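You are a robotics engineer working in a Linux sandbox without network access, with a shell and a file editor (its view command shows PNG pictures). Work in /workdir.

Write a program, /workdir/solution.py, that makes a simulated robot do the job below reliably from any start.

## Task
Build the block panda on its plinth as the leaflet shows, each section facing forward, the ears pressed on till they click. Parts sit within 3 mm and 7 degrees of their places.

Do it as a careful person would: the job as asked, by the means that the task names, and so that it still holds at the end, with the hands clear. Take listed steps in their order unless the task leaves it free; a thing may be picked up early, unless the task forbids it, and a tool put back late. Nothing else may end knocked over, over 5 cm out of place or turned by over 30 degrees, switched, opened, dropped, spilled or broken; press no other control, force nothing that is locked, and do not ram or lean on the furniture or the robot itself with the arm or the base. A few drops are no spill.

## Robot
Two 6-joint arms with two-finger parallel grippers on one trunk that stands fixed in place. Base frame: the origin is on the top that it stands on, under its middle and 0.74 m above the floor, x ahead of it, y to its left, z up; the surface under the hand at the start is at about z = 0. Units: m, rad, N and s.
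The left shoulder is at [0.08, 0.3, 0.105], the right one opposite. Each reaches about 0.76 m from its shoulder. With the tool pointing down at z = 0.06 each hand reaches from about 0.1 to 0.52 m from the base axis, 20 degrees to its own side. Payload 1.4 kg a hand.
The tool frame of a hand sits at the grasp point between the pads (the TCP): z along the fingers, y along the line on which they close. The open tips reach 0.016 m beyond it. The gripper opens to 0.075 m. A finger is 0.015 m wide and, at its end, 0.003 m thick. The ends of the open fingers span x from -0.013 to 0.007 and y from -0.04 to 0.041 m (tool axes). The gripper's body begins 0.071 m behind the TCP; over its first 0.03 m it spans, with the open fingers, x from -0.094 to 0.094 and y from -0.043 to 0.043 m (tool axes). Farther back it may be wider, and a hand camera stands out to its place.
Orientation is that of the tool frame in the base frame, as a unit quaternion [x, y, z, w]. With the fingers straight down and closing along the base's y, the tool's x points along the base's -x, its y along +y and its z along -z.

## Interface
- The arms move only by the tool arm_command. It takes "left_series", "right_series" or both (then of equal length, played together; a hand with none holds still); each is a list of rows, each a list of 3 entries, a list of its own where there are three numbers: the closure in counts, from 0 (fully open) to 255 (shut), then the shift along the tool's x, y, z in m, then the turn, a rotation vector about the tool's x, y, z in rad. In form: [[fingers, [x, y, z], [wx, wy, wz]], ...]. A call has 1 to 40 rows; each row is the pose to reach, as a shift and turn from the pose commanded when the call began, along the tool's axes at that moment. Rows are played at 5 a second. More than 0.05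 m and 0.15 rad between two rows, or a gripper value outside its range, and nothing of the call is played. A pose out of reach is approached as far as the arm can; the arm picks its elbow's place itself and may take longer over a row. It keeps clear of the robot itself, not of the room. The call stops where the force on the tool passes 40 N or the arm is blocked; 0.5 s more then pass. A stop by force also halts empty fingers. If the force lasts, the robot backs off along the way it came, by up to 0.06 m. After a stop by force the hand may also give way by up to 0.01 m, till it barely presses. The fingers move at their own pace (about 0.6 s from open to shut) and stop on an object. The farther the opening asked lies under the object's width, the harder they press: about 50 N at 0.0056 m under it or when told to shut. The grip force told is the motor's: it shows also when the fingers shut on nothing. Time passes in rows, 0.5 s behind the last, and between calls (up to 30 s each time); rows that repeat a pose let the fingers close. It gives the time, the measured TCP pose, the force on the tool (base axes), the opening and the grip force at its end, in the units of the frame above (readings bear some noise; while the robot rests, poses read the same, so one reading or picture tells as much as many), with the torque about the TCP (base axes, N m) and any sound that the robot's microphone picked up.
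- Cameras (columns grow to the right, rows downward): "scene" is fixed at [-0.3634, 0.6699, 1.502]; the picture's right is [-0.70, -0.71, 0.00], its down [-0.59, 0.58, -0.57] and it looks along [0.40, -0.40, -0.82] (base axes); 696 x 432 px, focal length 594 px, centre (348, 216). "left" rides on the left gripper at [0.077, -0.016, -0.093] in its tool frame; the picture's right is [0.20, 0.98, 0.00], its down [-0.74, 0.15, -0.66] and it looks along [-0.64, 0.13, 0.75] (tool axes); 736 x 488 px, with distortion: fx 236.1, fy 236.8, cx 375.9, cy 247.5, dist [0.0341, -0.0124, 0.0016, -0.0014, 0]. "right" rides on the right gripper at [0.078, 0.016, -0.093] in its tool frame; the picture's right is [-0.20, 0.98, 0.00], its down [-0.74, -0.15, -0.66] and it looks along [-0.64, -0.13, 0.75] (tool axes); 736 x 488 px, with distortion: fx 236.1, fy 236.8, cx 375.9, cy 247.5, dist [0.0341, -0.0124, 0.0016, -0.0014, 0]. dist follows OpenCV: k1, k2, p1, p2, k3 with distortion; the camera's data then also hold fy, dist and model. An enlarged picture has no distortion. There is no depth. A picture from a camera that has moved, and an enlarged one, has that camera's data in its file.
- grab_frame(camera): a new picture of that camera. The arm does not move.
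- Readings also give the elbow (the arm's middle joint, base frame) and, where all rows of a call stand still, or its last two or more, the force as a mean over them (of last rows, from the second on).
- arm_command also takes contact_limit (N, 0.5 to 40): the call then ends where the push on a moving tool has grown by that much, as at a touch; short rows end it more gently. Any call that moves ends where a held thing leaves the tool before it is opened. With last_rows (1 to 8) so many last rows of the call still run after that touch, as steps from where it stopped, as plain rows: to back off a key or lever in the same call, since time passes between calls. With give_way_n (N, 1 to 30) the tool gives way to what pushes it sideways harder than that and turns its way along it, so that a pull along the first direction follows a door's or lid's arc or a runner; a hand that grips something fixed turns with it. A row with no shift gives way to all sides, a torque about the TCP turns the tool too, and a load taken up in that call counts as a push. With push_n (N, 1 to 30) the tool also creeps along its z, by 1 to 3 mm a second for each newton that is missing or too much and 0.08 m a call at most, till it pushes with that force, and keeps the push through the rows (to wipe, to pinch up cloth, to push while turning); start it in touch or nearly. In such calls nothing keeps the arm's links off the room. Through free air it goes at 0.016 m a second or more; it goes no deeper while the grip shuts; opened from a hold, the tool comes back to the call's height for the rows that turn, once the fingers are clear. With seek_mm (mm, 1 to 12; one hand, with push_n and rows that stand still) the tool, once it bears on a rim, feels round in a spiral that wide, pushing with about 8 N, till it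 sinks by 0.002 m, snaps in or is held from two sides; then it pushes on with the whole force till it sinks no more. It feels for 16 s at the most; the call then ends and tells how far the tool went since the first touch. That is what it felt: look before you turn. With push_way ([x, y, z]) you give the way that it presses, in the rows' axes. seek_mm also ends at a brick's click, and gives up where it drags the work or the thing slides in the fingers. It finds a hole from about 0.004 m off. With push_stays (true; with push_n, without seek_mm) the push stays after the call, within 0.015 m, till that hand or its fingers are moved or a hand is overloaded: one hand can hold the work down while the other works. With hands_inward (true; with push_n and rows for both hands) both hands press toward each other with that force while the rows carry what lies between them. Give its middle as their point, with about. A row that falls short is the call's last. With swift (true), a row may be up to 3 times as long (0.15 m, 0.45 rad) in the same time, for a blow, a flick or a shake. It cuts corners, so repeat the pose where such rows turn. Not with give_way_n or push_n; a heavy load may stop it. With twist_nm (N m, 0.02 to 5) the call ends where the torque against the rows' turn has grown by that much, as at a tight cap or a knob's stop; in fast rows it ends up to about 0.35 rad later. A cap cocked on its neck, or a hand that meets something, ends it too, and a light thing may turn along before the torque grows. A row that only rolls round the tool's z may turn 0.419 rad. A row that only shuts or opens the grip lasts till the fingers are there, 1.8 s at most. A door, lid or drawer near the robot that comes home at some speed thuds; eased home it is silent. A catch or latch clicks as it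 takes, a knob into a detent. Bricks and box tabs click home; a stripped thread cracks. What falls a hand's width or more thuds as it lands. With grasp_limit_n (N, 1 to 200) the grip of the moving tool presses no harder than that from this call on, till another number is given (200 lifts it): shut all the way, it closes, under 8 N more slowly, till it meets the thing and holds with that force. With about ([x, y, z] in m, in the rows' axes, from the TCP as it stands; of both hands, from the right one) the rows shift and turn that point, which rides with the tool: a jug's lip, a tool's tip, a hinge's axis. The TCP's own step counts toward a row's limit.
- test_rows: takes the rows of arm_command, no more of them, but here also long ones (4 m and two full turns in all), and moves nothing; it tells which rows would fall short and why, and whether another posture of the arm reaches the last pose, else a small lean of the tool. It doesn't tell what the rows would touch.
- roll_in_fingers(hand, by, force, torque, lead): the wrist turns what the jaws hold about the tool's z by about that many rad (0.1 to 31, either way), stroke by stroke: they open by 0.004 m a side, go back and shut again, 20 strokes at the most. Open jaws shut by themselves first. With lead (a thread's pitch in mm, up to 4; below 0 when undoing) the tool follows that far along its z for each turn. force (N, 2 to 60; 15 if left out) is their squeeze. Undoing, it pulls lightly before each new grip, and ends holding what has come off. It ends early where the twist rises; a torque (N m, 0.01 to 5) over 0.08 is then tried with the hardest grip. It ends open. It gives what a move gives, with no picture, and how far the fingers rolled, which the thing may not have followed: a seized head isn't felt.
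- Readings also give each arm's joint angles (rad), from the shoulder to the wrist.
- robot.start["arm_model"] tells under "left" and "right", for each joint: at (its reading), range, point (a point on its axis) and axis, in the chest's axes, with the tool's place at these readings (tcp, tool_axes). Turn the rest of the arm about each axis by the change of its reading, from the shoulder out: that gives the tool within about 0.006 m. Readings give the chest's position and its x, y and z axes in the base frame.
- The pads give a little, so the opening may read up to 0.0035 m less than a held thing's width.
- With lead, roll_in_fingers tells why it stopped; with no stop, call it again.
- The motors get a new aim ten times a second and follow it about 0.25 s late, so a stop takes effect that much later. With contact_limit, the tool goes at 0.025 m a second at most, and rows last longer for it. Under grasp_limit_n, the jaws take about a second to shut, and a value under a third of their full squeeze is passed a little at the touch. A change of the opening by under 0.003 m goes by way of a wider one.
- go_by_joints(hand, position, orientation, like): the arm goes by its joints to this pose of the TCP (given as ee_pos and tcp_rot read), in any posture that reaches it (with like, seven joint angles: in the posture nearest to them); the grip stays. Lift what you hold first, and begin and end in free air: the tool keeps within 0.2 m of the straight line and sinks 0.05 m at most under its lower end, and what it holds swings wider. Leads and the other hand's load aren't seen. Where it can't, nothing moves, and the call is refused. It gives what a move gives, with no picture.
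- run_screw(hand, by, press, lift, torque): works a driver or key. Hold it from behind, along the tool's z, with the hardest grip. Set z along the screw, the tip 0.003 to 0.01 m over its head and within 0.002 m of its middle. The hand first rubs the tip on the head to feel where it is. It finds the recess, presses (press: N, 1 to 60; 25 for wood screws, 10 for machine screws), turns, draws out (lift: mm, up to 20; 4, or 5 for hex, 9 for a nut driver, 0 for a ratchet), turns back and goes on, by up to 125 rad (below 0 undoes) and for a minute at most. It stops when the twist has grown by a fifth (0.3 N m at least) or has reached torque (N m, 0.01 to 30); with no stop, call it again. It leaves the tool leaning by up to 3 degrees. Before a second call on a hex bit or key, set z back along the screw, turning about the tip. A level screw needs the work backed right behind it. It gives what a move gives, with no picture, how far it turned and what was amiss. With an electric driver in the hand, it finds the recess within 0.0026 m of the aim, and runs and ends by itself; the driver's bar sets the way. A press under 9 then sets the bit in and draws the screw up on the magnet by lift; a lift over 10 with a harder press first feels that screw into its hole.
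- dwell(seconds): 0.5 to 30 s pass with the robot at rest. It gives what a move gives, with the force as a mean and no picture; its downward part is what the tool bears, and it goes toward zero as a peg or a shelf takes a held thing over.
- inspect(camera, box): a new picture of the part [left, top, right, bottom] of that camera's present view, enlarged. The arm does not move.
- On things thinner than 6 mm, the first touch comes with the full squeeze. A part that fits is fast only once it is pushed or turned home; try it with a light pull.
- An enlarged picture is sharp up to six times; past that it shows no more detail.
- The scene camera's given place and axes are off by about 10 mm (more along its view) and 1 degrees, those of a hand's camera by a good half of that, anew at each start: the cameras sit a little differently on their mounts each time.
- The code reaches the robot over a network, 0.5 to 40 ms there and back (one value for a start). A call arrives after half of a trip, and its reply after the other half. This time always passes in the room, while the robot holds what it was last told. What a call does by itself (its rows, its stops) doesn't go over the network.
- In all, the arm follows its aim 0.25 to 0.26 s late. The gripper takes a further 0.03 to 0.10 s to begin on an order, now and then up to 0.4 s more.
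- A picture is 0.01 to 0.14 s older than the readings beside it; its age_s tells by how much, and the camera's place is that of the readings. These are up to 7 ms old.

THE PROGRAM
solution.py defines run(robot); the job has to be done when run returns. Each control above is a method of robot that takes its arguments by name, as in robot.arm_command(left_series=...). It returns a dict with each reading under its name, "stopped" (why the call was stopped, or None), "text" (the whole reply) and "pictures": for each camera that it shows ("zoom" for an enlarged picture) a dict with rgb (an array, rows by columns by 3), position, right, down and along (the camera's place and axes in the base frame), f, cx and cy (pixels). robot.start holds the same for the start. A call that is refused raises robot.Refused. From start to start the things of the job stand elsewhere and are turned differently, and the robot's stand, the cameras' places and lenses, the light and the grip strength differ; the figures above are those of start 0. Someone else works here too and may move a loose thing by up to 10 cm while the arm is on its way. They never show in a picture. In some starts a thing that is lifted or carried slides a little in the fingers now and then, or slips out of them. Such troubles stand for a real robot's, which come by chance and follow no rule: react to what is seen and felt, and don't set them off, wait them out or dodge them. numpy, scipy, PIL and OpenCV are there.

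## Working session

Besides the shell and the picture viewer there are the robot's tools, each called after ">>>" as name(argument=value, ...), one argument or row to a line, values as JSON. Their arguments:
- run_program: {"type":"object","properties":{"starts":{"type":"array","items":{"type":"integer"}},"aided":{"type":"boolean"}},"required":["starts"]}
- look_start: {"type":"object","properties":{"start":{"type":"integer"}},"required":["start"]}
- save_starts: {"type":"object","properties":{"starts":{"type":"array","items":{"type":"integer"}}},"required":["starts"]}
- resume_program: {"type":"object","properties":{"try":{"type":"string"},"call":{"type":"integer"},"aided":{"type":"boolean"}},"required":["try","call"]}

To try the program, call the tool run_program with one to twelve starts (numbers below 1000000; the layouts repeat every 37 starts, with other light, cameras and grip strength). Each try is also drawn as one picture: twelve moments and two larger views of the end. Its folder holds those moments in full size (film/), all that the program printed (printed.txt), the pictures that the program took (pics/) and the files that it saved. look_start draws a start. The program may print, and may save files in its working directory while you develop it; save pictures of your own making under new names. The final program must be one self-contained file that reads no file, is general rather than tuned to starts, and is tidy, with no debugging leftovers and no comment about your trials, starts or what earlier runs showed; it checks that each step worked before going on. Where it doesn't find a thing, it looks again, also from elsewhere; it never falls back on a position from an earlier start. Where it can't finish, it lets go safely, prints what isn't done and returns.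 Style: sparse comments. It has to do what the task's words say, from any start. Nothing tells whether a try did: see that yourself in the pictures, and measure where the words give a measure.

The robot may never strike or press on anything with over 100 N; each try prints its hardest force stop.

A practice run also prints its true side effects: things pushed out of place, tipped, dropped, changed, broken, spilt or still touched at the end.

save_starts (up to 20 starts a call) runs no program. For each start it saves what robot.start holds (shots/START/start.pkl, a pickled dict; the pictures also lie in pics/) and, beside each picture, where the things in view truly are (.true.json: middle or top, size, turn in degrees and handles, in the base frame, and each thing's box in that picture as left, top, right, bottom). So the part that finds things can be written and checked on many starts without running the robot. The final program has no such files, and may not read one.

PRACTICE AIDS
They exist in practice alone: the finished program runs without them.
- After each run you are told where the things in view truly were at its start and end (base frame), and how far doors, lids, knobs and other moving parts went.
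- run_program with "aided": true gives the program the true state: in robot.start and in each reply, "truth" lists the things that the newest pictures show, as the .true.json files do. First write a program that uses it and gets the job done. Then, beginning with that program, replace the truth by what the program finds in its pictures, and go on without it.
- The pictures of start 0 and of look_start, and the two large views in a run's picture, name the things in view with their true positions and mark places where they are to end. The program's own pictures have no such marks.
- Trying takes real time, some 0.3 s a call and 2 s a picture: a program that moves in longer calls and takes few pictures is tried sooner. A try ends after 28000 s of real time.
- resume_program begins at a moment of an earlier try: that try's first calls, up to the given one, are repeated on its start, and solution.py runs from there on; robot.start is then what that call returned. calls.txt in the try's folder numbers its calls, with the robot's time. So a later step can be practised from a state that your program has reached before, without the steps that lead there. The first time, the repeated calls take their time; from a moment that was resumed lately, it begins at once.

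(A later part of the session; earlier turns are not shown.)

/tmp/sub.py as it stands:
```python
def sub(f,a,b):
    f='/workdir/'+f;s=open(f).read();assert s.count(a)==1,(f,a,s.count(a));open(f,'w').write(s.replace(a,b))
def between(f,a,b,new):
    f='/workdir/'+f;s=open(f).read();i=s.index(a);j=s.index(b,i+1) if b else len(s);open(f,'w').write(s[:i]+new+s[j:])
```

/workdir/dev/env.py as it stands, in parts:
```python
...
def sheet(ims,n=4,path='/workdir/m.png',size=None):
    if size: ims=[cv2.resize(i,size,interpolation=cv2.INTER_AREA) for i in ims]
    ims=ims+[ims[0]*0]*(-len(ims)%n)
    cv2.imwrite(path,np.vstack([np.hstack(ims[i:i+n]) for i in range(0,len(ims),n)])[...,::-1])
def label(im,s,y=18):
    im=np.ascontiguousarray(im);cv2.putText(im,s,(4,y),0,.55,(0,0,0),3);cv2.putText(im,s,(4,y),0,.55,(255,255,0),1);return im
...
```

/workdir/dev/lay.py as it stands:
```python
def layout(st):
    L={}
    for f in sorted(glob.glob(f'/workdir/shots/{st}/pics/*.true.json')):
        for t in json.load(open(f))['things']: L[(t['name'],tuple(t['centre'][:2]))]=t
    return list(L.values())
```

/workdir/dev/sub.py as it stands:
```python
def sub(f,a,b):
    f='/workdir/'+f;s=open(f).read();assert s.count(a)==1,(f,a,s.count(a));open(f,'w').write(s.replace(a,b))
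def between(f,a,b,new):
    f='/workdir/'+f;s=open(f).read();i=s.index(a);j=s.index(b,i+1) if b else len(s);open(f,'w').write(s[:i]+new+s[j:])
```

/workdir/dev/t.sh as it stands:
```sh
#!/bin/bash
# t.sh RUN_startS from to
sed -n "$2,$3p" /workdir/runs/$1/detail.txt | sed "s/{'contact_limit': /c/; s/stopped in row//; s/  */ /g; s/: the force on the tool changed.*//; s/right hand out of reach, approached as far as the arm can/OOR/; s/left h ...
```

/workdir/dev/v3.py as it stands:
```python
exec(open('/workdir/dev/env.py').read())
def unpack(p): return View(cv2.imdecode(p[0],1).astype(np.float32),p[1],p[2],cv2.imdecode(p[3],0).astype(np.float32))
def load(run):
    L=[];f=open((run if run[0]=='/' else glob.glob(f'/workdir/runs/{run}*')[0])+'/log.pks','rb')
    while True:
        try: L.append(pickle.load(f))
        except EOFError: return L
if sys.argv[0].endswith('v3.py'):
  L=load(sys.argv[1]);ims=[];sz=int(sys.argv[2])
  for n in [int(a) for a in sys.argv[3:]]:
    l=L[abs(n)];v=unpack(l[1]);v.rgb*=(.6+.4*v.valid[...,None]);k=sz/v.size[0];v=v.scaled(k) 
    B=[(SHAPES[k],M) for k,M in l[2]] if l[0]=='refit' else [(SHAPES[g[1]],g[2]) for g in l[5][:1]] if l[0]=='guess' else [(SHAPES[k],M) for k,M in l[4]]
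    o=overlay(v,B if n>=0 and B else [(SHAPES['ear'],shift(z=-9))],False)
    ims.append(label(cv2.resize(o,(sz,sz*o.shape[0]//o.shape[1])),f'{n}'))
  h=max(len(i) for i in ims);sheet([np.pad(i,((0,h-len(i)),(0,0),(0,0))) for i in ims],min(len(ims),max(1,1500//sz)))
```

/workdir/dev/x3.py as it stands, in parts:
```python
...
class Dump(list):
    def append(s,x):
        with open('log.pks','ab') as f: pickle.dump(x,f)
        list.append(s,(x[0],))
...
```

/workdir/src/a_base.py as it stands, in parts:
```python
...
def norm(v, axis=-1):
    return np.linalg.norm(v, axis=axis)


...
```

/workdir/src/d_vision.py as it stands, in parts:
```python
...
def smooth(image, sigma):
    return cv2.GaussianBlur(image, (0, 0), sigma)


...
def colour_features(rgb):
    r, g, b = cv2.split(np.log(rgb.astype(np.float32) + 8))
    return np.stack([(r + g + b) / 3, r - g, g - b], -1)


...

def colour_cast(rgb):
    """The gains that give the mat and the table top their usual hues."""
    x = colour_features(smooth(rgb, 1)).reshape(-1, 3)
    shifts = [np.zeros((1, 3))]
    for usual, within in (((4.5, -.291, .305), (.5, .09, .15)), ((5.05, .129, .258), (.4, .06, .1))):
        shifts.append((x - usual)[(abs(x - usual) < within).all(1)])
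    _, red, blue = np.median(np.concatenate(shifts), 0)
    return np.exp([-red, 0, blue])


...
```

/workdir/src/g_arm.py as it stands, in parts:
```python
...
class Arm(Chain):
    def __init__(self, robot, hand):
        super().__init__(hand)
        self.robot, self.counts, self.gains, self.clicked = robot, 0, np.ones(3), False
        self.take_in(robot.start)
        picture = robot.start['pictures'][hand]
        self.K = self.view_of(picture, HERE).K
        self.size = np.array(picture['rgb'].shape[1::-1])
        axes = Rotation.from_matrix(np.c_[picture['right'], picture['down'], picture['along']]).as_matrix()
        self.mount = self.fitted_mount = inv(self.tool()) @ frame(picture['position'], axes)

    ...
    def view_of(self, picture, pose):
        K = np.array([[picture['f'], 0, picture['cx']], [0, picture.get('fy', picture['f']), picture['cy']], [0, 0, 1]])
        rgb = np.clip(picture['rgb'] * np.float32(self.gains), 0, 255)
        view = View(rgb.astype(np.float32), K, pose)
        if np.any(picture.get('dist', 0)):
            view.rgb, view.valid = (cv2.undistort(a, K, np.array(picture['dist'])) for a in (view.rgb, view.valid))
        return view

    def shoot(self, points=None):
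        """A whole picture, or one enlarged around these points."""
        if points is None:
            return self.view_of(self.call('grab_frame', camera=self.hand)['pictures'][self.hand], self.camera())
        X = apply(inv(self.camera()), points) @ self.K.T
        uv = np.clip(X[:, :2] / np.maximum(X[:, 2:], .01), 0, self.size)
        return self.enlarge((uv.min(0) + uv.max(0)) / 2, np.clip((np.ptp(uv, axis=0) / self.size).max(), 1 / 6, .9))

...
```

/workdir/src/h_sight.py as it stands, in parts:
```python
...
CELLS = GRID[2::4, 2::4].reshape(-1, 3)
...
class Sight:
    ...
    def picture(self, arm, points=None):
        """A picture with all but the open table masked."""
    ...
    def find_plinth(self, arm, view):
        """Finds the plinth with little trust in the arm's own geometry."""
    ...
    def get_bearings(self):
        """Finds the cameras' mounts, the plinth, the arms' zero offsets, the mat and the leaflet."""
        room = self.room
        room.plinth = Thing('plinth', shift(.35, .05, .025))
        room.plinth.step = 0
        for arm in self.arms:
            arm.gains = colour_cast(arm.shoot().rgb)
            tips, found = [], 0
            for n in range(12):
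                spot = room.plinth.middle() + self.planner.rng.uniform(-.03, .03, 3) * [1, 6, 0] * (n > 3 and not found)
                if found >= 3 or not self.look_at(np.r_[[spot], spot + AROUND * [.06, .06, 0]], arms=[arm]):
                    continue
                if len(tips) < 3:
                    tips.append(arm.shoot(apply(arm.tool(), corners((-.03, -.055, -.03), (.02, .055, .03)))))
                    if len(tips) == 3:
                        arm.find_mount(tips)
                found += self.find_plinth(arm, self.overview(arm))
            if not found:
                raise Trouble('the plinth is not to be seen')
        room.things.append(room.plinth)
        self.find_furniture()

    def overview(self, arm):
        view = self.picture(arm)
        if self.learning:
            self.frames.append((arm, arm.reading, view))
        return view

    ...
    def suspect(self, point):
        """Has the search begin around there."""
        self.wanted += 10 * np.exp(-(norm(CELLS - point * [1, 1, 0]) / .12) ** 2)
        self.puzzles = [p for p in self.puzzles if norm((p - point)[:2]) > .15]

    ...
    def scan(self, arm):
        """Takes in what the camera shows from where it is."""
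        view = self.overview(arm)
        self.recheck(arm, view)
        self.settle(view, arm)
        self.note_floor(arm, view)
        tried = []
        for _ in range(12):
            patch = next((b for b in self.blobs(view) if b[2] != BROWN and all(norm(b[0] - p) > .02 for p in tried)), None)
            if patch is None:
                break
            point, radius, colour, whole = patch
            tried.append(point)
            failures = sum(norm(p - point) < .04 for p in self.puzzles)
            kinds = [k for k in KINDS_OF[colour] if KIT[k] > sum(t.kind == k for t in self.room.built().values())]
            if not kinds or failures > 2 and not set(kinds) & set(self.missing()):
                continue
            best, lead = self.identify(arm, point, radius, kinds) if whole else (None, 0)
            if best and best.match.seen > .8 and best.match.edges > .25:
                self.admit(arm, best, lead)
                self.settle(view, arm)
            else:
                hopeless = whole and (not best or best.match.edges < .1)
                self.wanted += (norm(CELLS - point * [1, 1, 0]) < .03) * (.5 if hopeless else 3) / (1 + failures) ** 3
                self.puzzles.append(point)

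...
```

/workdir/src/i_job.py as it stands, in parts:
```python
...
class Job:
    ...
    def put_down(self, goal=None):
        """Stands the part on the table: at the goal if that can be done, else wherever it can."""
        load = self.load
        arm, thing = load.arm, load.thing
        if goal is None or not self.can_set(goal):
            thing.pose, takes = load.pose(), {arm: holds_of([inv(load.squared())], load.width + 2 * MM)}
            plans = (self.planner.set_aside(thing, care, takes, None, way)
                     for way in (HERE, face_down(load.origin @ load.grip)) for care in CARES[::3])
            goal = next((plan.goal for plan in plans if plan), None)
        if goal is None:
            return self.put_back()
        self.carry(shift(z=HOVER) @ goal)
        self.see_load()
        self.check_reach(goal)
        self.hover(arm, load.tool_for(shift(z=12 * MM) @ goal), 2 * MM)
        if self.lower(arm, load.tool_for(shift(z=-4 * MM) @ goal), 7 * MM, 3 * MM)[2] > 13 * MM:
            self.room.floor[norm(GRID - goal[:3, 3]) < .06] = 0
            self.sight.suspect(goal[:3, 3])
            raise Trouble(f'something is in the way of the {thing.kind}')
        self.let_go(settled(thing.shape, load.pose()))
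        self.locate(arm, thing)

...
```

```bash
cd /workdir; cat dev/x2.py | head -60; grep -n "FORG\|TROUBLE\|ADMIT" runs/021_start3/detail.txt | tail -40
```

```text
exec(open('/workdir/dev/lay.py').read())
import re,traceback
LOG=[]
def start_no(): return int(re.search(r'start(\d+)',os.getcwd()).group(1))
def wrap(cls,name,after):
    f=getattr(cls,name) if cls else globals()[name]
    def g(*a,**k):
        t=time.time();r=f(*a,**k);after(r,time.time()-t,*a,**k);return r
    if cls: setattr(cls,name,g)
    else: globals()[name]=g
def pack(v): return (np.clip(v.rgb,0,255).astype(np.uint8),v.K,v.pose.copy(),v.valid>.5)
def kind_of(s): return next((k for k in SHAPES if SHAPES[k] is s),None)
def on_guess(r,dt,view,*a): 
    LOG.append(('guess',pack(view),a[:5],[(kind_of(s),M) for s,M in a[5]],a[6],[(g.score,g.kind,g.rigid.pose,tuple(g.match)) for g in r]))
    say(' guess %d %.1fs'%(len(LOG)-1,dt),'tipped'*(len(a[3])>1),a[0][:2].round(2),[(g.kind,round(g.score),np.round(g.match[:3],2).tolist()) for g in r[:2]])
def say(*a):
    with open('detail.txt','a') as f: print(*a,file=f)
wrap(None,'guesses',on_guess)
wrap(Sight,'overview',lambda r,dt,s,arm: LOG.append(('frame',pack(r),arm.hand,arm.reading,[(t.kind,t.pose) for t in s.room.things])))
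wrap(Sight,'forget',lambda r,dt,s,t: say('FORGET',t.kind,t.middle()))
wrap(Sight,'second_look',lambda r,dt,s,t: say('second look',t.kind,round(t.lead)))
wrap(Arm,'find_mount',lambda r,dt,arm,views: LOG.append(('mount',[pack(v) for v in views],arm.mount,arm.gap)))
wrap(Sight,'travel',lambda r,dt,s,arm,q,*a,**k: say('travel %.1fs'%dt,arm.hand,arm.tool()[:3,3].round(2),fmt(offset(arm.tool(q),arm.tool())).round(1)))
def compare(room):
    T=[true_pose(t) for t in layout(start_no()%37) if t['name'] in NAMES];out=[];E=[]
    for t in room.things:
        k,M=min(T,key=lambda a:norm(apply(a[1],SHAPES[a[0]].middle)-t.middle()));d=min([offset(M@W,t.pose) for W in [HERE]+[HALF_TURN]*(k in SYMMETRIC)],key=lambda d:norm(d[3:]))
        if k!=t.kind or norm(d[:3])>.02 or norm(d[3:])>6*DEG: out.append((t.kind,k,t.middle().round(2).tolist(),fmt(d).round().tolist()))
        else: E.append(fmt(d))
    print('n',len(room.things),'max err',abs(np.array(E)).max(0).round(1),'bad',out)
def run(robot):
    open('detail.txt','w');t0=time.time()
    arms=[Arm(robot,h) for h in HANDS];room=Room()
    for a,b in zip(arms,arms[::-1]): a.other=b
    S=Sight(room,arms,Planner(room,arms))
    try:
        S.survey()
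        compare(room);print('views',sum(l[0]=='frame' for l in LOG),'real %.0f'%(time.time()-t0),S.missing(),[(a.offsets/DEG).round(1) for a in arms])
        for s in S.sightings: say(s.arm.hand,s.thing.kind,fmt(offset(s.thing.pose,s.arm.camera(s.reading)@s.relative)))
    except Exception: traceback.print_exc(file=sys.stdout)
    pickle.dump(LOG,open('log.pkl','wb'))
59:ADMIT shoulder [0.371 0.532 0.023] 584 
62:ADMIT leg [0.377 0.344 0.018] 1170 
65:ADMIT arm [0.334 0.417 0.036] 7542 
67:ADMIT snout [0.265 0.657 0.013] 6162 
70:ADMIT ear [0.293 0.458 0.024] 1179 
74:ADMIT hip [0.119 0.443 0.011] 4511 
80:ADMIT belly [0.363 0.066 0.022] 3419 
82:ADMIT scarf [0.213 0.147 0.019] 4830 
84:ADMIT eyes [ 0.404 -0.108  0.021] 9759 
87:ADMIT foot [0.142 0.295 0.017] 258 
89:ADMIT head [ 0.333 -0.113  0.019] 4996 
92:ADMIT foot [ 0.342 -0.01   0.021] 531 
95:ADMIT ear [0.137 0.206 0.012] 960 
98:ADMIT arm [ 0.373 -0.215  0.027] 5618 
109:ADMIT leg [0.081 0.016 0.014] 1792 
114:ADMIT foot [0.143 0.3   0.012] 899 
120:ADMIT foot [ 0.343 -0.009  0.024] 984 
126:ADMIT shoulder [0.372 0.524 0.021] 11519 
132:ADMIT foot [0.142 0.299 0.013] 1377 
234:FORGET eyes [ 0.4073 -0.1043  0.0211]
236:TROUBLE a part has been moved
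243:FORGET head [ 0.335  -0.1118  0.018 ]
275:TROUBLE something is in the way of the arm
283:TROUBLE something is in the way of the arm
302:ADMIT head [ 0.336 -0.113  0.022] 6127 
304:ADMIT eyes [ 0.408 -0.106  0.024] 11618 
```

```bash
cd /workdir; python dev/v3.py 021_start3 736 123 127 129 131
```

```text
(no output)
```

View /workdir/m.png

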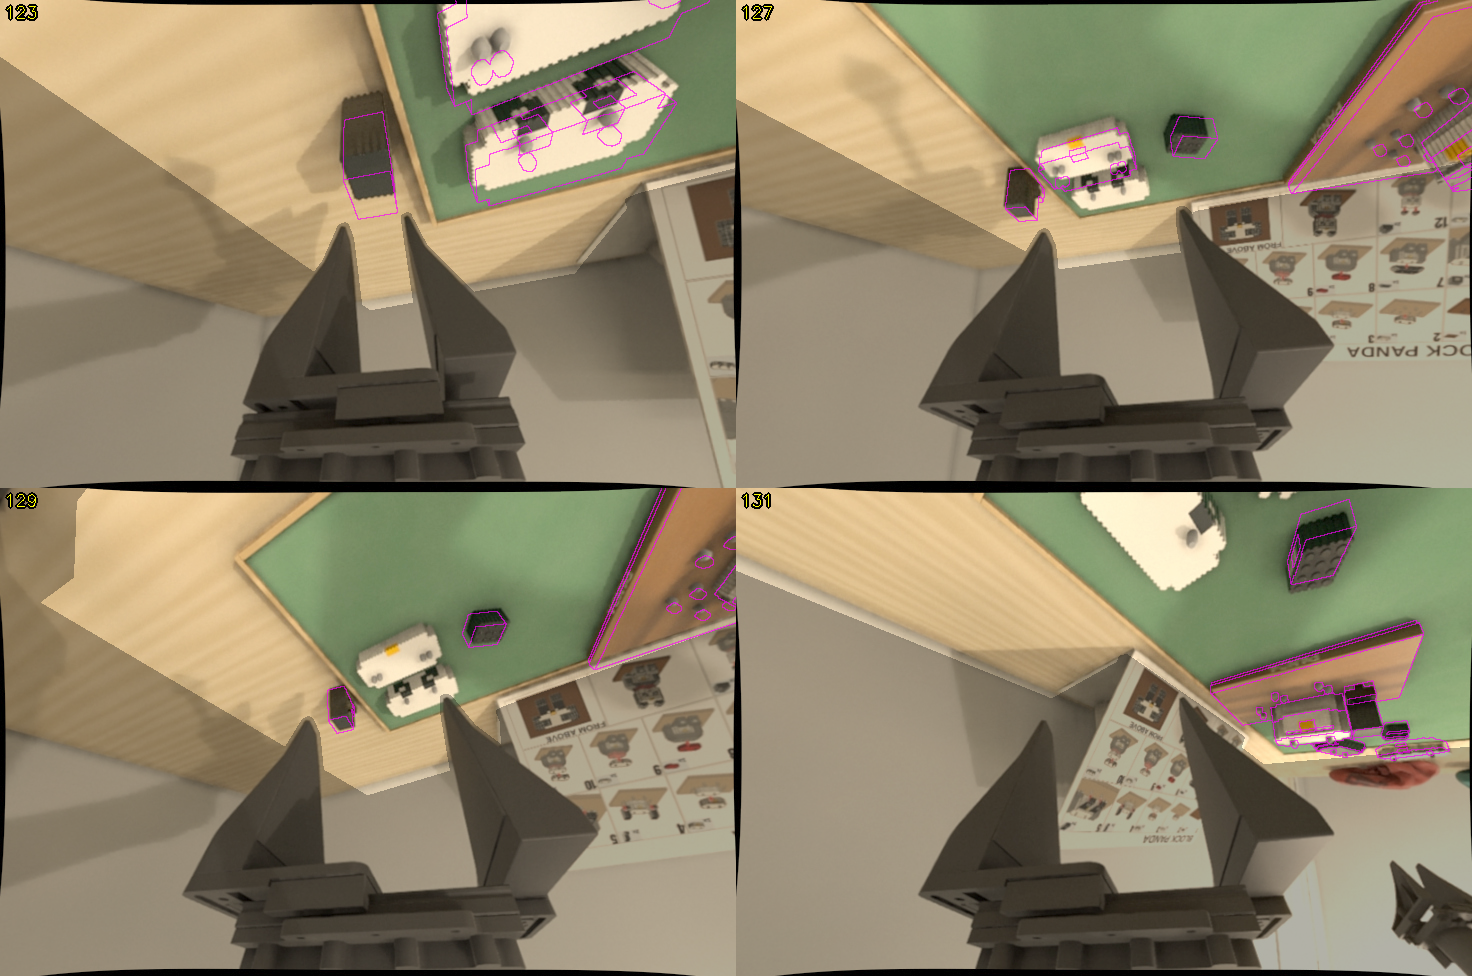

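```bash
cd /workdir; dev/t.sh 021_start3 225 310
```

```text
 refit 121 0.5s plinth [0.78 0.99 0.3 ] [-0.5 -1. 0.9 0.1 0.1 -0.2]
 refit 122 0.7s arm [1.04 0.95 0.42] [-1.5 -0.6 3.6 -0.2 1.4 0.4]
 see 2.8s arm [-1. 0.4 2.8 -0.4 1.4 0.7] own [ 0. -0. -0.2 0. ]
STATE call 141 built 4 t 254 72
PLAN 1.5s ('arm', 'right', False, 0, 24, 'tilt', 18, 18)
 play l 15 err [-2.6 -0.6 0.3 -0.5 -0. 0.2] F [-2. -2. -2.] gap 42.6 
travel 3.9s left [0.31 0.58 0.26] [-2.6 -0.6 0.3 -0.5 -0. 0.2]
 play r 16 err [ 0.2 -0.4 -0.2 -0. -0.1 -0. ] F [-4. -3. -1.] gap 32.7 
travel 8.4s right [ 0.37 -0.21 0.08] [ 0.2 -0.4 -0.2 -0. -0.1 -0. ]
FORGET eyes [ 0.4073 -0.1043 0.0211]
 refit 124 0.2s arm [1.05 0.98 0.46] [ 0.4 -0.2 -0.6 0.3 1. -0.3]
TROUBLE a part has been moved
 play r 13 err [ 0.1 -0.2 -0.9 -0. 0. -0.4] F [ 0. -0. -2.] gap 74.9 
travel 4.1s right [ 0.37 -0.14 0.16] [ 0.1 -0.2 -0.9 -0. 0. -0.4]
 play r 15 err [ 0.5 1.1 1.8 0.2 -0.1 0.7] F [-6. -4. -3.] gap 74.9 
travel 2.7s right [ 0.41 -0.14 0.15] [ 0.5 1.1 1.8 0.2 -0.1 0.7]
 play r 7 err [ 2.5 0.5 -1.3 -0.5 0.5 -0.5] F [2. 4. 2.] gap 74.9 
travel 1.8s right [ 0.26 -0.07 0.15] [ 2.5 0.5 -1.3 -0.5 0.5 -0.5]
FORGET head [ 0.335 -0.1118 0.018 ]
 play r 5 err [-0.2 0.8 0.2 0.2 -0.6 0.1] F [-3. -3. -3.] gap 74.9 
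travel 1.8s right [ 0.37 -0.09 0.18] [-0.2 0.8 0.2 0.2 -0.6 0.1]
 play r 6 err [-0.5 -2.7 -0. 0. 0. 0.1] F [3. 2. 2.] gap 74.9 
travel 1.5s right [ 0.23 -0.11 0.17] [-0.5 -2.7 -0. 0. 0. 0.1]
 play r 9 err [-1.7 1.2 0.2 -0.3 0.3 -0.3] F [2. 3. 2.] gap 74.9 
travel 2.0s right [ 0.28 -0.14 0.16] [-1.7 1.2 0.2 -0.3 0.3 -0.3]
 play r 6 err [-1.7 0.2 1.3 0.2 0. 0.3] F [-1. -0. 0.] gap 74.9 
travel 1.8s right [ 0.43 -0.11 0.16] [-1.7 0.2 1.3 0.2 0. 0.3]
 play r 8 err [ 0.6 2.4 -1.4 0.2 -0.3 0.1] F [3. 2. 2.] gap 74.9 
travel 1.8s right [ 0.39 -0.19 0.17] [ 0.6 2.4 -1.4 0.2 -0.3 0.1]
 play r 9 err [ 2.5 -0.4 2.3 0.3 -0.2 -0.2] F [-2. -3. -2.] gap 74.9 
travel 2.1s right [ 0.31 -0.06 0.14] [ 2.5 -0.4 2.3 0.3 -0.2 -0.2]
 play r 10 err [-1.1 -0.4 -0.8 -0.3 0.2 0.1] F [-2. 1. -1.] gap 74.9 
travel 2.4s right [ 0.26 -0.2 0.17] [-1.1 -0.4 -0.8 -0.3 0.2 0.1]
STATE call 165 built 4 t 261 292
PLAN 1.2s ('arm', 'right', False, 0, 32, 'tilt', 17, 18)
 play r 6 err [-0.4 0.6 0.1 -0.1 0.2 0. ] F [-4. -1. -2.] gap 41.0 
travel 2.0s right [ 0.36 -0.21 0.07] [-0.4 0.6 0.1 -0.1 0.2 0. ]
 refit 136 0.3s arm [1.05 0.98 0.35] [-1.9 -2.2 6.4 1.8 -0.4 -0.2]
 play r 2 c20} err [ 0. -0.7 0.1 -0.2 0. -0.2] F [2. 0. 0.] gap 41.0 
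 play r 6 c12} err [-0.4 -0.8 1.3 -0.1 -0.2 -0.2] F [2. 1. 1.] gap 41.0 
 play r 3 err [ 0.3 0.3 -0.4 0.2 -0.1 0.4] F [2. 1. 3.] gap 31.5 
 play r 4 err [-0.4 0.2 -2.1 -0. 0. 0.2] F [ 1. -0. -0.] gap 31.5 
 refit 137 0.2s arm [0.96 0.87 0.43] [ 0.1 -0.7 1. -0.1 0.1 0.2]
 grip [-0.21 -0.18 0.37 -0.11 0.02 -0.14]
 play r 25 err [ 0.7 0.8 2.7 0.6 0.2 -0.3] F [0. 0. 0.] gap 31.5 
travel 6.2s right [ 0.34 -0.11 0.09] [ 0.7 0.8 2.7 0.6 0.2 -0.3]
 refit 138 0.2s arm [0.97 0.96 0.48] [ 0.1 -0. -0. -0.1 -0.1 -0.2]
 play r 3 c20} err [ 0.2 -1.4 4.7 -0.4 -0.6 0.1] F [-3. -0. 12.] gap 31.5 
 play r 8 c12} err [-0.2 -1.8 21.1 -0.6 -0.4 0.4] F [-4. -2. 1.] gap 31.5 STOP 3 (right hand)
 play r 9 c19} err [-0.8 -1.8 21.2 -0.5 -0.4 0.4] F [-2. -3. 3.] gap 31.5 STOP 5 (right hand)
TROUBLE something is in the way of the arm
 play r 4 err [ 0.5 0.2 -0. 0.1 0.4 -0.2] F [-2. -0. 1.] gap 31.5 
 play r 14 err [ 0.3 -0. 0.2 0.5 0.3 -0.4] F [1. 1. 2.] gap 31.5 
travel 4.2s right [ 0.41 -0.07 0.08] [ 0.3 -0. 0.2 0.5 0.3 -0.4]
 refit 139 0.2s arm [0.96 0.95 0.33] [-0.2 -0.4 0.4 -0.1 -0. 0.1]
 play r 3 c20} err [-0.2 0.3 3.2 0.3 -0.1 -0. ] F [ 2. 1. 10.] gap 31.5 
 play r 8 c12} err [ 0.1 1.1 19.1 0.4 -0.5 0. ] F [-7. -4. 2.] gap 31.2 STOP 5 (right hand)
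 play r 8 c19} err [ 0.3 1.2 20.1 0.2 -0.1 0. ] F [-0. -2. 3.] gap 31.2 STOP 5 (right hand)
TROUBLE something is in the way of the arm
 play r 4 err [ 0. 0. -0.2 -0.2 0.2 -0. ] F [-3. -3. 2.] gap 31.2 
 play r 13 err [ 0.9 -0.9 -3. -0.3 0.2 -0.1] F [-5. -5. -2.] gap 31.2 
travel 4.7s right [0.41 0. 0.08] [ 0.9 -0.9 -3. -0.3 0.2 -0.1]
 refit 140 0.2s arm [0.97 0.88 0.43] [-1.1 -1.5 0.2 -2.2 1.4 -0.1]
 refit 141 0.7s arm [0.97 0.88 0.43] [-1.2 -1.5 0.3 -2.1 1.5 0. ]
 play r 2 c20} err [ 0.2 -0.3 -1.6 -0.6 0.3 0.1] F [3. 4. 2.] gap 31.2 
 play r 6 c12} err [-1.3 0.1 1.3 0.2 -0.1 0.1] F [5. 4. 0.] gap 31.2 
 play r 3 err [-0.3 -0.2 -1.3 -0. 0. -0. ] F [ 2. 2. -1.] gap 41.4 
 play r 4 err [ 2. 0.4 1.1 0.2 -0.3 -0. ] F [-1. -1. -2.] gap 41.4 
 refit 142 0.2s arm [1.04 0.99 0.35] [-1.8 -0.2 -1.2 1.9 1.5 0.1]
 play r 21 err [-0.4 -1. 0.1 0.4 0.2 0.4] F [ 1. -1. 2.] gap 41.4 
travel 3.0s right [ 0.31 -0.59 0.26] [-0.4 -1. 0.1 0.4 0.2 0.4]
 play l 11 err [-1.1 0.5 -0.8 0.3 -0.2 0.2] F [3. 0. 1.] gap 74.9 
travel 4.7s left [0.33 0.28 0.15] [-1.1 0.5 -0.8 0.3 -0.2 0.2]
 refit 143 0.9s plinth [0.96 0.99 0.38] [ 1.5 1.2 0.5 -0.1 0.4 0. ]
 play l 11 err [ 1.9 -1.2 1.7 -0.3 0.1 0.2] F [-2. 3. -2.] gap 74.9 
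travel 2.0s left [ 0.3 -0.05 0.16] [ 1.9 -1.2 1.7 -0.3 0.1 0.2]
 guess 146 1.6s [ 0.34 -0.11] [('head', -44324, [1.03, 0.99, 0.47]), ('head', -50451, [1.03, 0.99, 0.28])]
ADMIT head [ 0.336 -0.113 0.022] 6127 
 guess 147 1.1s [ 0.42 -0.11] [('eyes', -32040, [1.02, 1.0, 0.55]), ('eyes', -43658, [1.02, 0.99, 0.2])]
ADMIT eyes [ 0.408 -0.106 0.024] 11618 
STATE call 200 built 4 t 344 337
PLAN 0.2s ('arm', 'left', True, 0, 32, 'tilt', -1, -1)
 play l 22 err [-1.5 1.1 1. 0.2 -0. -0.6] F [ 0. -1. 2.] gap 41.0 
travel 4.2s left [0.41 0. 0.1 ] [-1.5 1.1 1. 0.2 -0. -0.6]
 refit 149 0.2s arm [1.04 0.91 0.57] [-1.4 0.9 0.1 -0.2 -0.1 0.5]
 play l 2 c20} err [-0.9 -0.1 -2.1 0.1 0.6 0.1] F [ 4. -3. 1.] gap 41.0 
```

```bash
cd /workdir; cat > dev/c6.py <<'E'
exec(open('/workdir/dev/v3.py').read())
for r in sorted(glob.glob('/workdir/runs/0*')):
    S=sorted(glob.glob(r+'/state*.pkl'),key=os.path.getmtime)
    if not S: continue
    st=pickle.load(open(S[0],'rb'));L=load(r);out=[]
    for k,h in enumerate(HANDS):
        F=[unpack(l[1]) for l in L if l[0]=='frame' and l[2]==h][:12]
        if not F: continue
        x=np.concatenate([colour_features(smooth(v.rgb,1))[v.valid>0][::7] for v in F])
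        m=x[(abs(x-(4.5,-.291,.305))<(.6,.16,.25)).all(1)];w=x[(abs(x-(5.05,.129,.258))<(.4,.12,.2)).all(1)]
        out.append((h,st['arms'][k][2].round(3).tolist(),np.round(np.median(m,0)-(4.5,-.291,.305),3).tolist(),np.round(np.median(w,0)-(5.05,.129,.258),3).tolist()))
    print(r[-11:]);[print('   ',o) for o in out]
E
python dev/c6.py 2>&1 | sed 's/0000000[0-9]*//g; s/9999999[0-9]*/9/g'
```

```text
/015_start0
    ('left', [1.022, 1.0, 0.981], [0.204, -0.005, 0.003], [0.148, -0.002, -0.009])
    ('right', [1.01, 1.0, 0.997], [0.148, -0.006, -0.006], [0.037, -0.002, -0.014])
/015_start1
    ('left', [1.03, 1.0, 0.972], [0.241, -0.005, 0.003], [0.225, -0.004, -0.008])
    ('right', [1.006, 1.0, 0.986], [0.09, -0.002, -0.003], [0.027, -0.003, -0.015])
/016_start0
    ('left', [1.022, 1.0, 0.981], [0.207, -0.006, 0.002], [0.171, -0.003, -0.01])
    ('right', [1.01, 1.0, 0.997], [0.157, -0.003, -0.006], [0.073, -0.003, -0.02])
/016_start1
    ('left', [1.03, 1.0, 0.972], [0.193, -0.007, 0.004], [0.173, -0.004, -0.009])
    ('right', [1.006, 1.0, 0.986], [0.082, -0.002, -0.004], [-0.004, -0.002, -0.018])
017_start11
    ('left', [1.029, 1.0, 0.976], [0.068, -0.009, 0.008], [0.092, -0.004, -0.003])
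    ('right', [1.054, 1.0, 0.996], [-0.099, -0.016, -0.021], [-0.115, -0.011, -0.027])
/017_start2
    ('left', [1.03, 1.0, 0.944], [0.047, -0.007, 0.0], [0.088, -0.003, -0.009])
    ('right', [1.033, 1.0, 0.949], [0.082, -0.008, -0.007], [-0.026, -0.002, -0.017])
/017_start8
    ('left', [1.029, 1.0, 0.934], [0.164, -0.006, -0.003], [0.151, -0.002, -0.007])
    ('right', [1.053, 1.0, 0.934], [0.158, -0.009, -0.01], [0.071, -0.004, -0.015])
/017_start9
    ('left', [1.046, 1.0, 0.972], [0.079, -0.009, 0.002], [0.141, -0.007, -0.014])
    ('right', [1.012, 1.0, 1.011], [0.236, -0.001, -0.0], [0.101, -0.001, -0.004])
020_start13
    ('left', [1.028, 1.0, 0.97], [0.14, -0.001, 0.001], [0.118, -0.004, -0.014])
    ('right', [1.023, 1.0, 0.988], [0.127, -0.0, -0.012], [0.053, -0.002, -0.006])
/020_start5
    ('left', [1.0, 1.0, 0.965], [0.135, 0.01, 0.004], [0.154, 0.003, -0.006])
    ('right', [1.017, 1.0, 0.975], [-0.027, -0.004, -0.007], [-0.066, 0.0, -0.005])
/020_start8
    ('left', [1.029, 1.0, 0.934], [0.137, -0.009, -0.003], [0.113, -0.003, -0.009])
    ('right', [1.053, 1.0, 0.934], [0.092, -0.009, -0.011], [0.09, -0.005, -0.02])
/020_start9
    ('left', [1.046, 1.0, 0.972], [0.079, -0.01, 0.002], [0.141, -0.006, -0.011])
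    ('right', [1.012, 1.0, 1.011], [0.199, 0.0, -0.0], [0.136, -0.003, -0.011])
021_start10
    ('left', [1.026, 1.0, 0.939], [0.095, -0.005, -0.002], [0.073, 0.0, -0.013])
    ('right', [1.021, 1.0, 0.934], [0.079, -0.007, -0.015], [0.009, -0.0, -0.014])
021_start14
    ('left', [0.995, 1.0, 0.997], [0.037, -0.0, 0.006], [0.077, -0.003, -0.008])
    ('right', [1.008, 1.0, 1.002], [0.003, -0.006, -0.027], [0.009, -0.006, -0.023])
021_start15
    ('left', [1.006, 1.0, 0.992], [0.175, 0.007, 0.006], [0.165, -0.002, -0.004])
    ('right', [1.022, 1.0, 0.998], [0.173, -0.003, -0.006], [0.177, -0.011, -0.026])
021_start17
    ('left', [1.011, 1.0, 0.999], [0.129, -0.002, 0.006], [0.198, -0.002, -0.002])
    ('right', [1.024, 1.0, 1.016], [-0.043, -0.007, -0.017], [0.056, -0.006, -0.019])
/021_start3
    ('left', [0.989, 1.0, 1.039], [0.083, 0.004, 0.009], [0.047, -0.005, -0.015])
    ('right', [1.057, 1.0, 0.917], [0.044, 0.072, 0.135], [0.054, 0.073, 0.132])
/021_start6
    ('left', [0.988, 1.0, 1.028], [0.114, -0.002, 0.009], [0.123, -0.002, -0.007])
    ('right', [0.995, 1.0, 1.05], [0.036, -0.008, -0.015], [0.024, -0.005, -0.03])
```

```bash
cd /workdir; ls shots; ls shots/3 shots/3/pics; python - <<'E'
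exec(open('/workdir/dev/env.py').read())
ims=[]
for s in range(20):
    d=pickle.load(open(f'shots/{s}/start.pkl','rb'))
    for h in HANDS:
        rgb=d['pictures'][h]['rgb'];g=colour_cast(rgb)
        ims.append(label(cv2.resize(rgb,(294,195),interpolation=cv2.INTER_AREA),f'{s}{h[0]} {g[0]:.3f} {g[2]:.3f}'))
sheet(ims,5)
E
```

```text
0
1
10
11
12
13
14
15
16
17
18
19
2
3
4
5
6
7
8
9
shots/3:
pics
start.pkl

shots/3/pics:
000_left.json
000_left.png
000_left.true.json
000_right.json
000_right.png
000_right.true.json
000_scene.json
000_scene.png
000_scene.true.json
```

View /workdir/m.png

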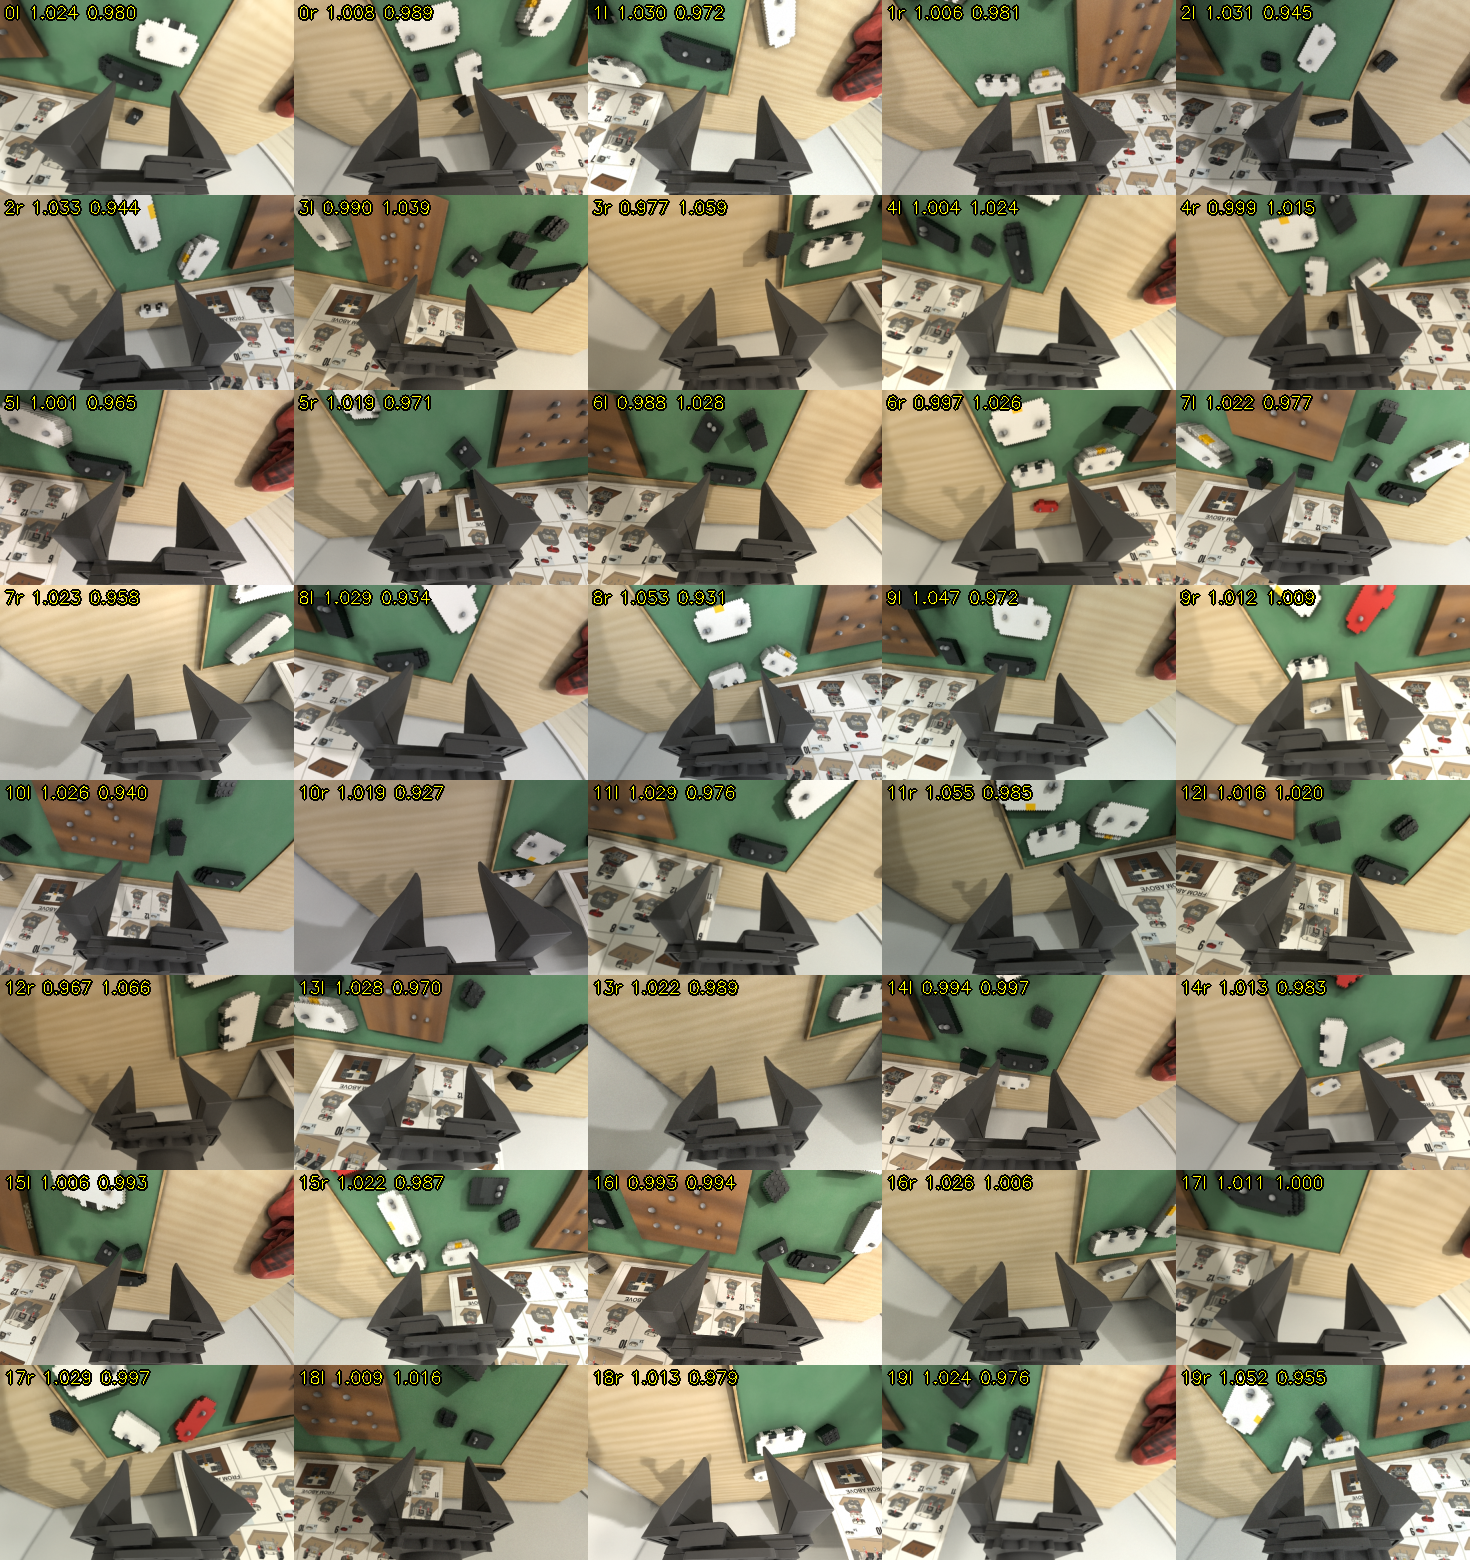

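```bash
cd /workdir; python - <<'E'
exec(open('/workdir/dev/sub.py').read())
sub('src/d_vision.py','''def colour_cast(rgb):
    """The gains that give the mat and the table top their usual hues."""
    x = colour_features(smooth(rgb, 1)).reshape(-1, 3)''','''def colour_cast(view):
    """The gains that give the mat and the table top their usual hues."""
    x = colour_features(smooth(view.rgb, 1))[view.valid > .9]''')
sub('src/g_arm.py','''        self.K = self.view_of(picture, HERE).K
        self.size = np.array(picture['rgb'].shape[1::-1])
''','''        view = self.view_of(picture, HERE)
        self.K, self.size, self.gains = view.K, np.array(view.size), colour_cast(view)
''')
sub('src/h_sight.py','''            arm.gains = colour_cast(arm.shoot().rgb)
''','')
sub('src/h_sight.py','''                found += self.find_plinth(arm, self.overview(arm))
''','''                view = self.overview(arm)
                arm.gains = arm.gains * colour_cast(view)
                found += self.find_plinth(arm, view)
''')
sub('src/h_sight.py','''        self.wanted += 10 * np.exp(-(norm(CELLS - point * [1, 1, 0]) / .12) ** 2)
''','''        self.room.floor[norm(GRID - point * [1, 1, 0]) < .05] = 0
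        self.wanted += 10 * np.exp(-(norm(CELLS - point * [1, 1, 0]) / .12) ** 2)
''')
sub('src/i_job.py','''            self.room.floor[norm(GRID - goal[:3, 3]) < .06] = 0
''','')
E
grep -n "TROUBLE" runs/021_start{6,10,14,15,17}/detail.txt
```

```text
runs/021_start6/detail.txt:423:TROUBLE the right hand was stopped
runs/021_start6/detail.txt:469:TROUBLE the plinth is not where it was
runs/021_start6/detail.txt:616:TROUBLE the snout does not go onto its pegs
runs/021_start6/detail.txt:743:TROUBLE the ear is not where it was
runs/021_start10/detail.txt:590:TROUBLE the fingers do not get round the eyes
runs/021_start10/detail.txt:604:TROUBLE the fingers do not get round the eyes
runs/021_start14/detail.txt:155:TROUBLE the left arm was stopped on its way
runs/021_start14/detail.txt:330:TROUBLE the leg is not where it was
runs/021_start14/detail.txt:675:TROUBLE the right arm was stopped on its way
runs/021_start15/detail.txt:254:TROUBLE the arm has slid too far in the fingers
runs/021_start15/detail.txt:261:TROUBLE the right hand was stopped
runs/021_start15/detail.txt:267:TROUBLE the right hand was stopped
runs/021_start17/detail.txt:184:TROUBLE the plinth is not where it was
runs/021_start17/detail.txt:727:TROUBLE the ear does not lie in the fingers as it should
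runs/021_start17/detail.txt:743:TROUBLE a part has been moved
```

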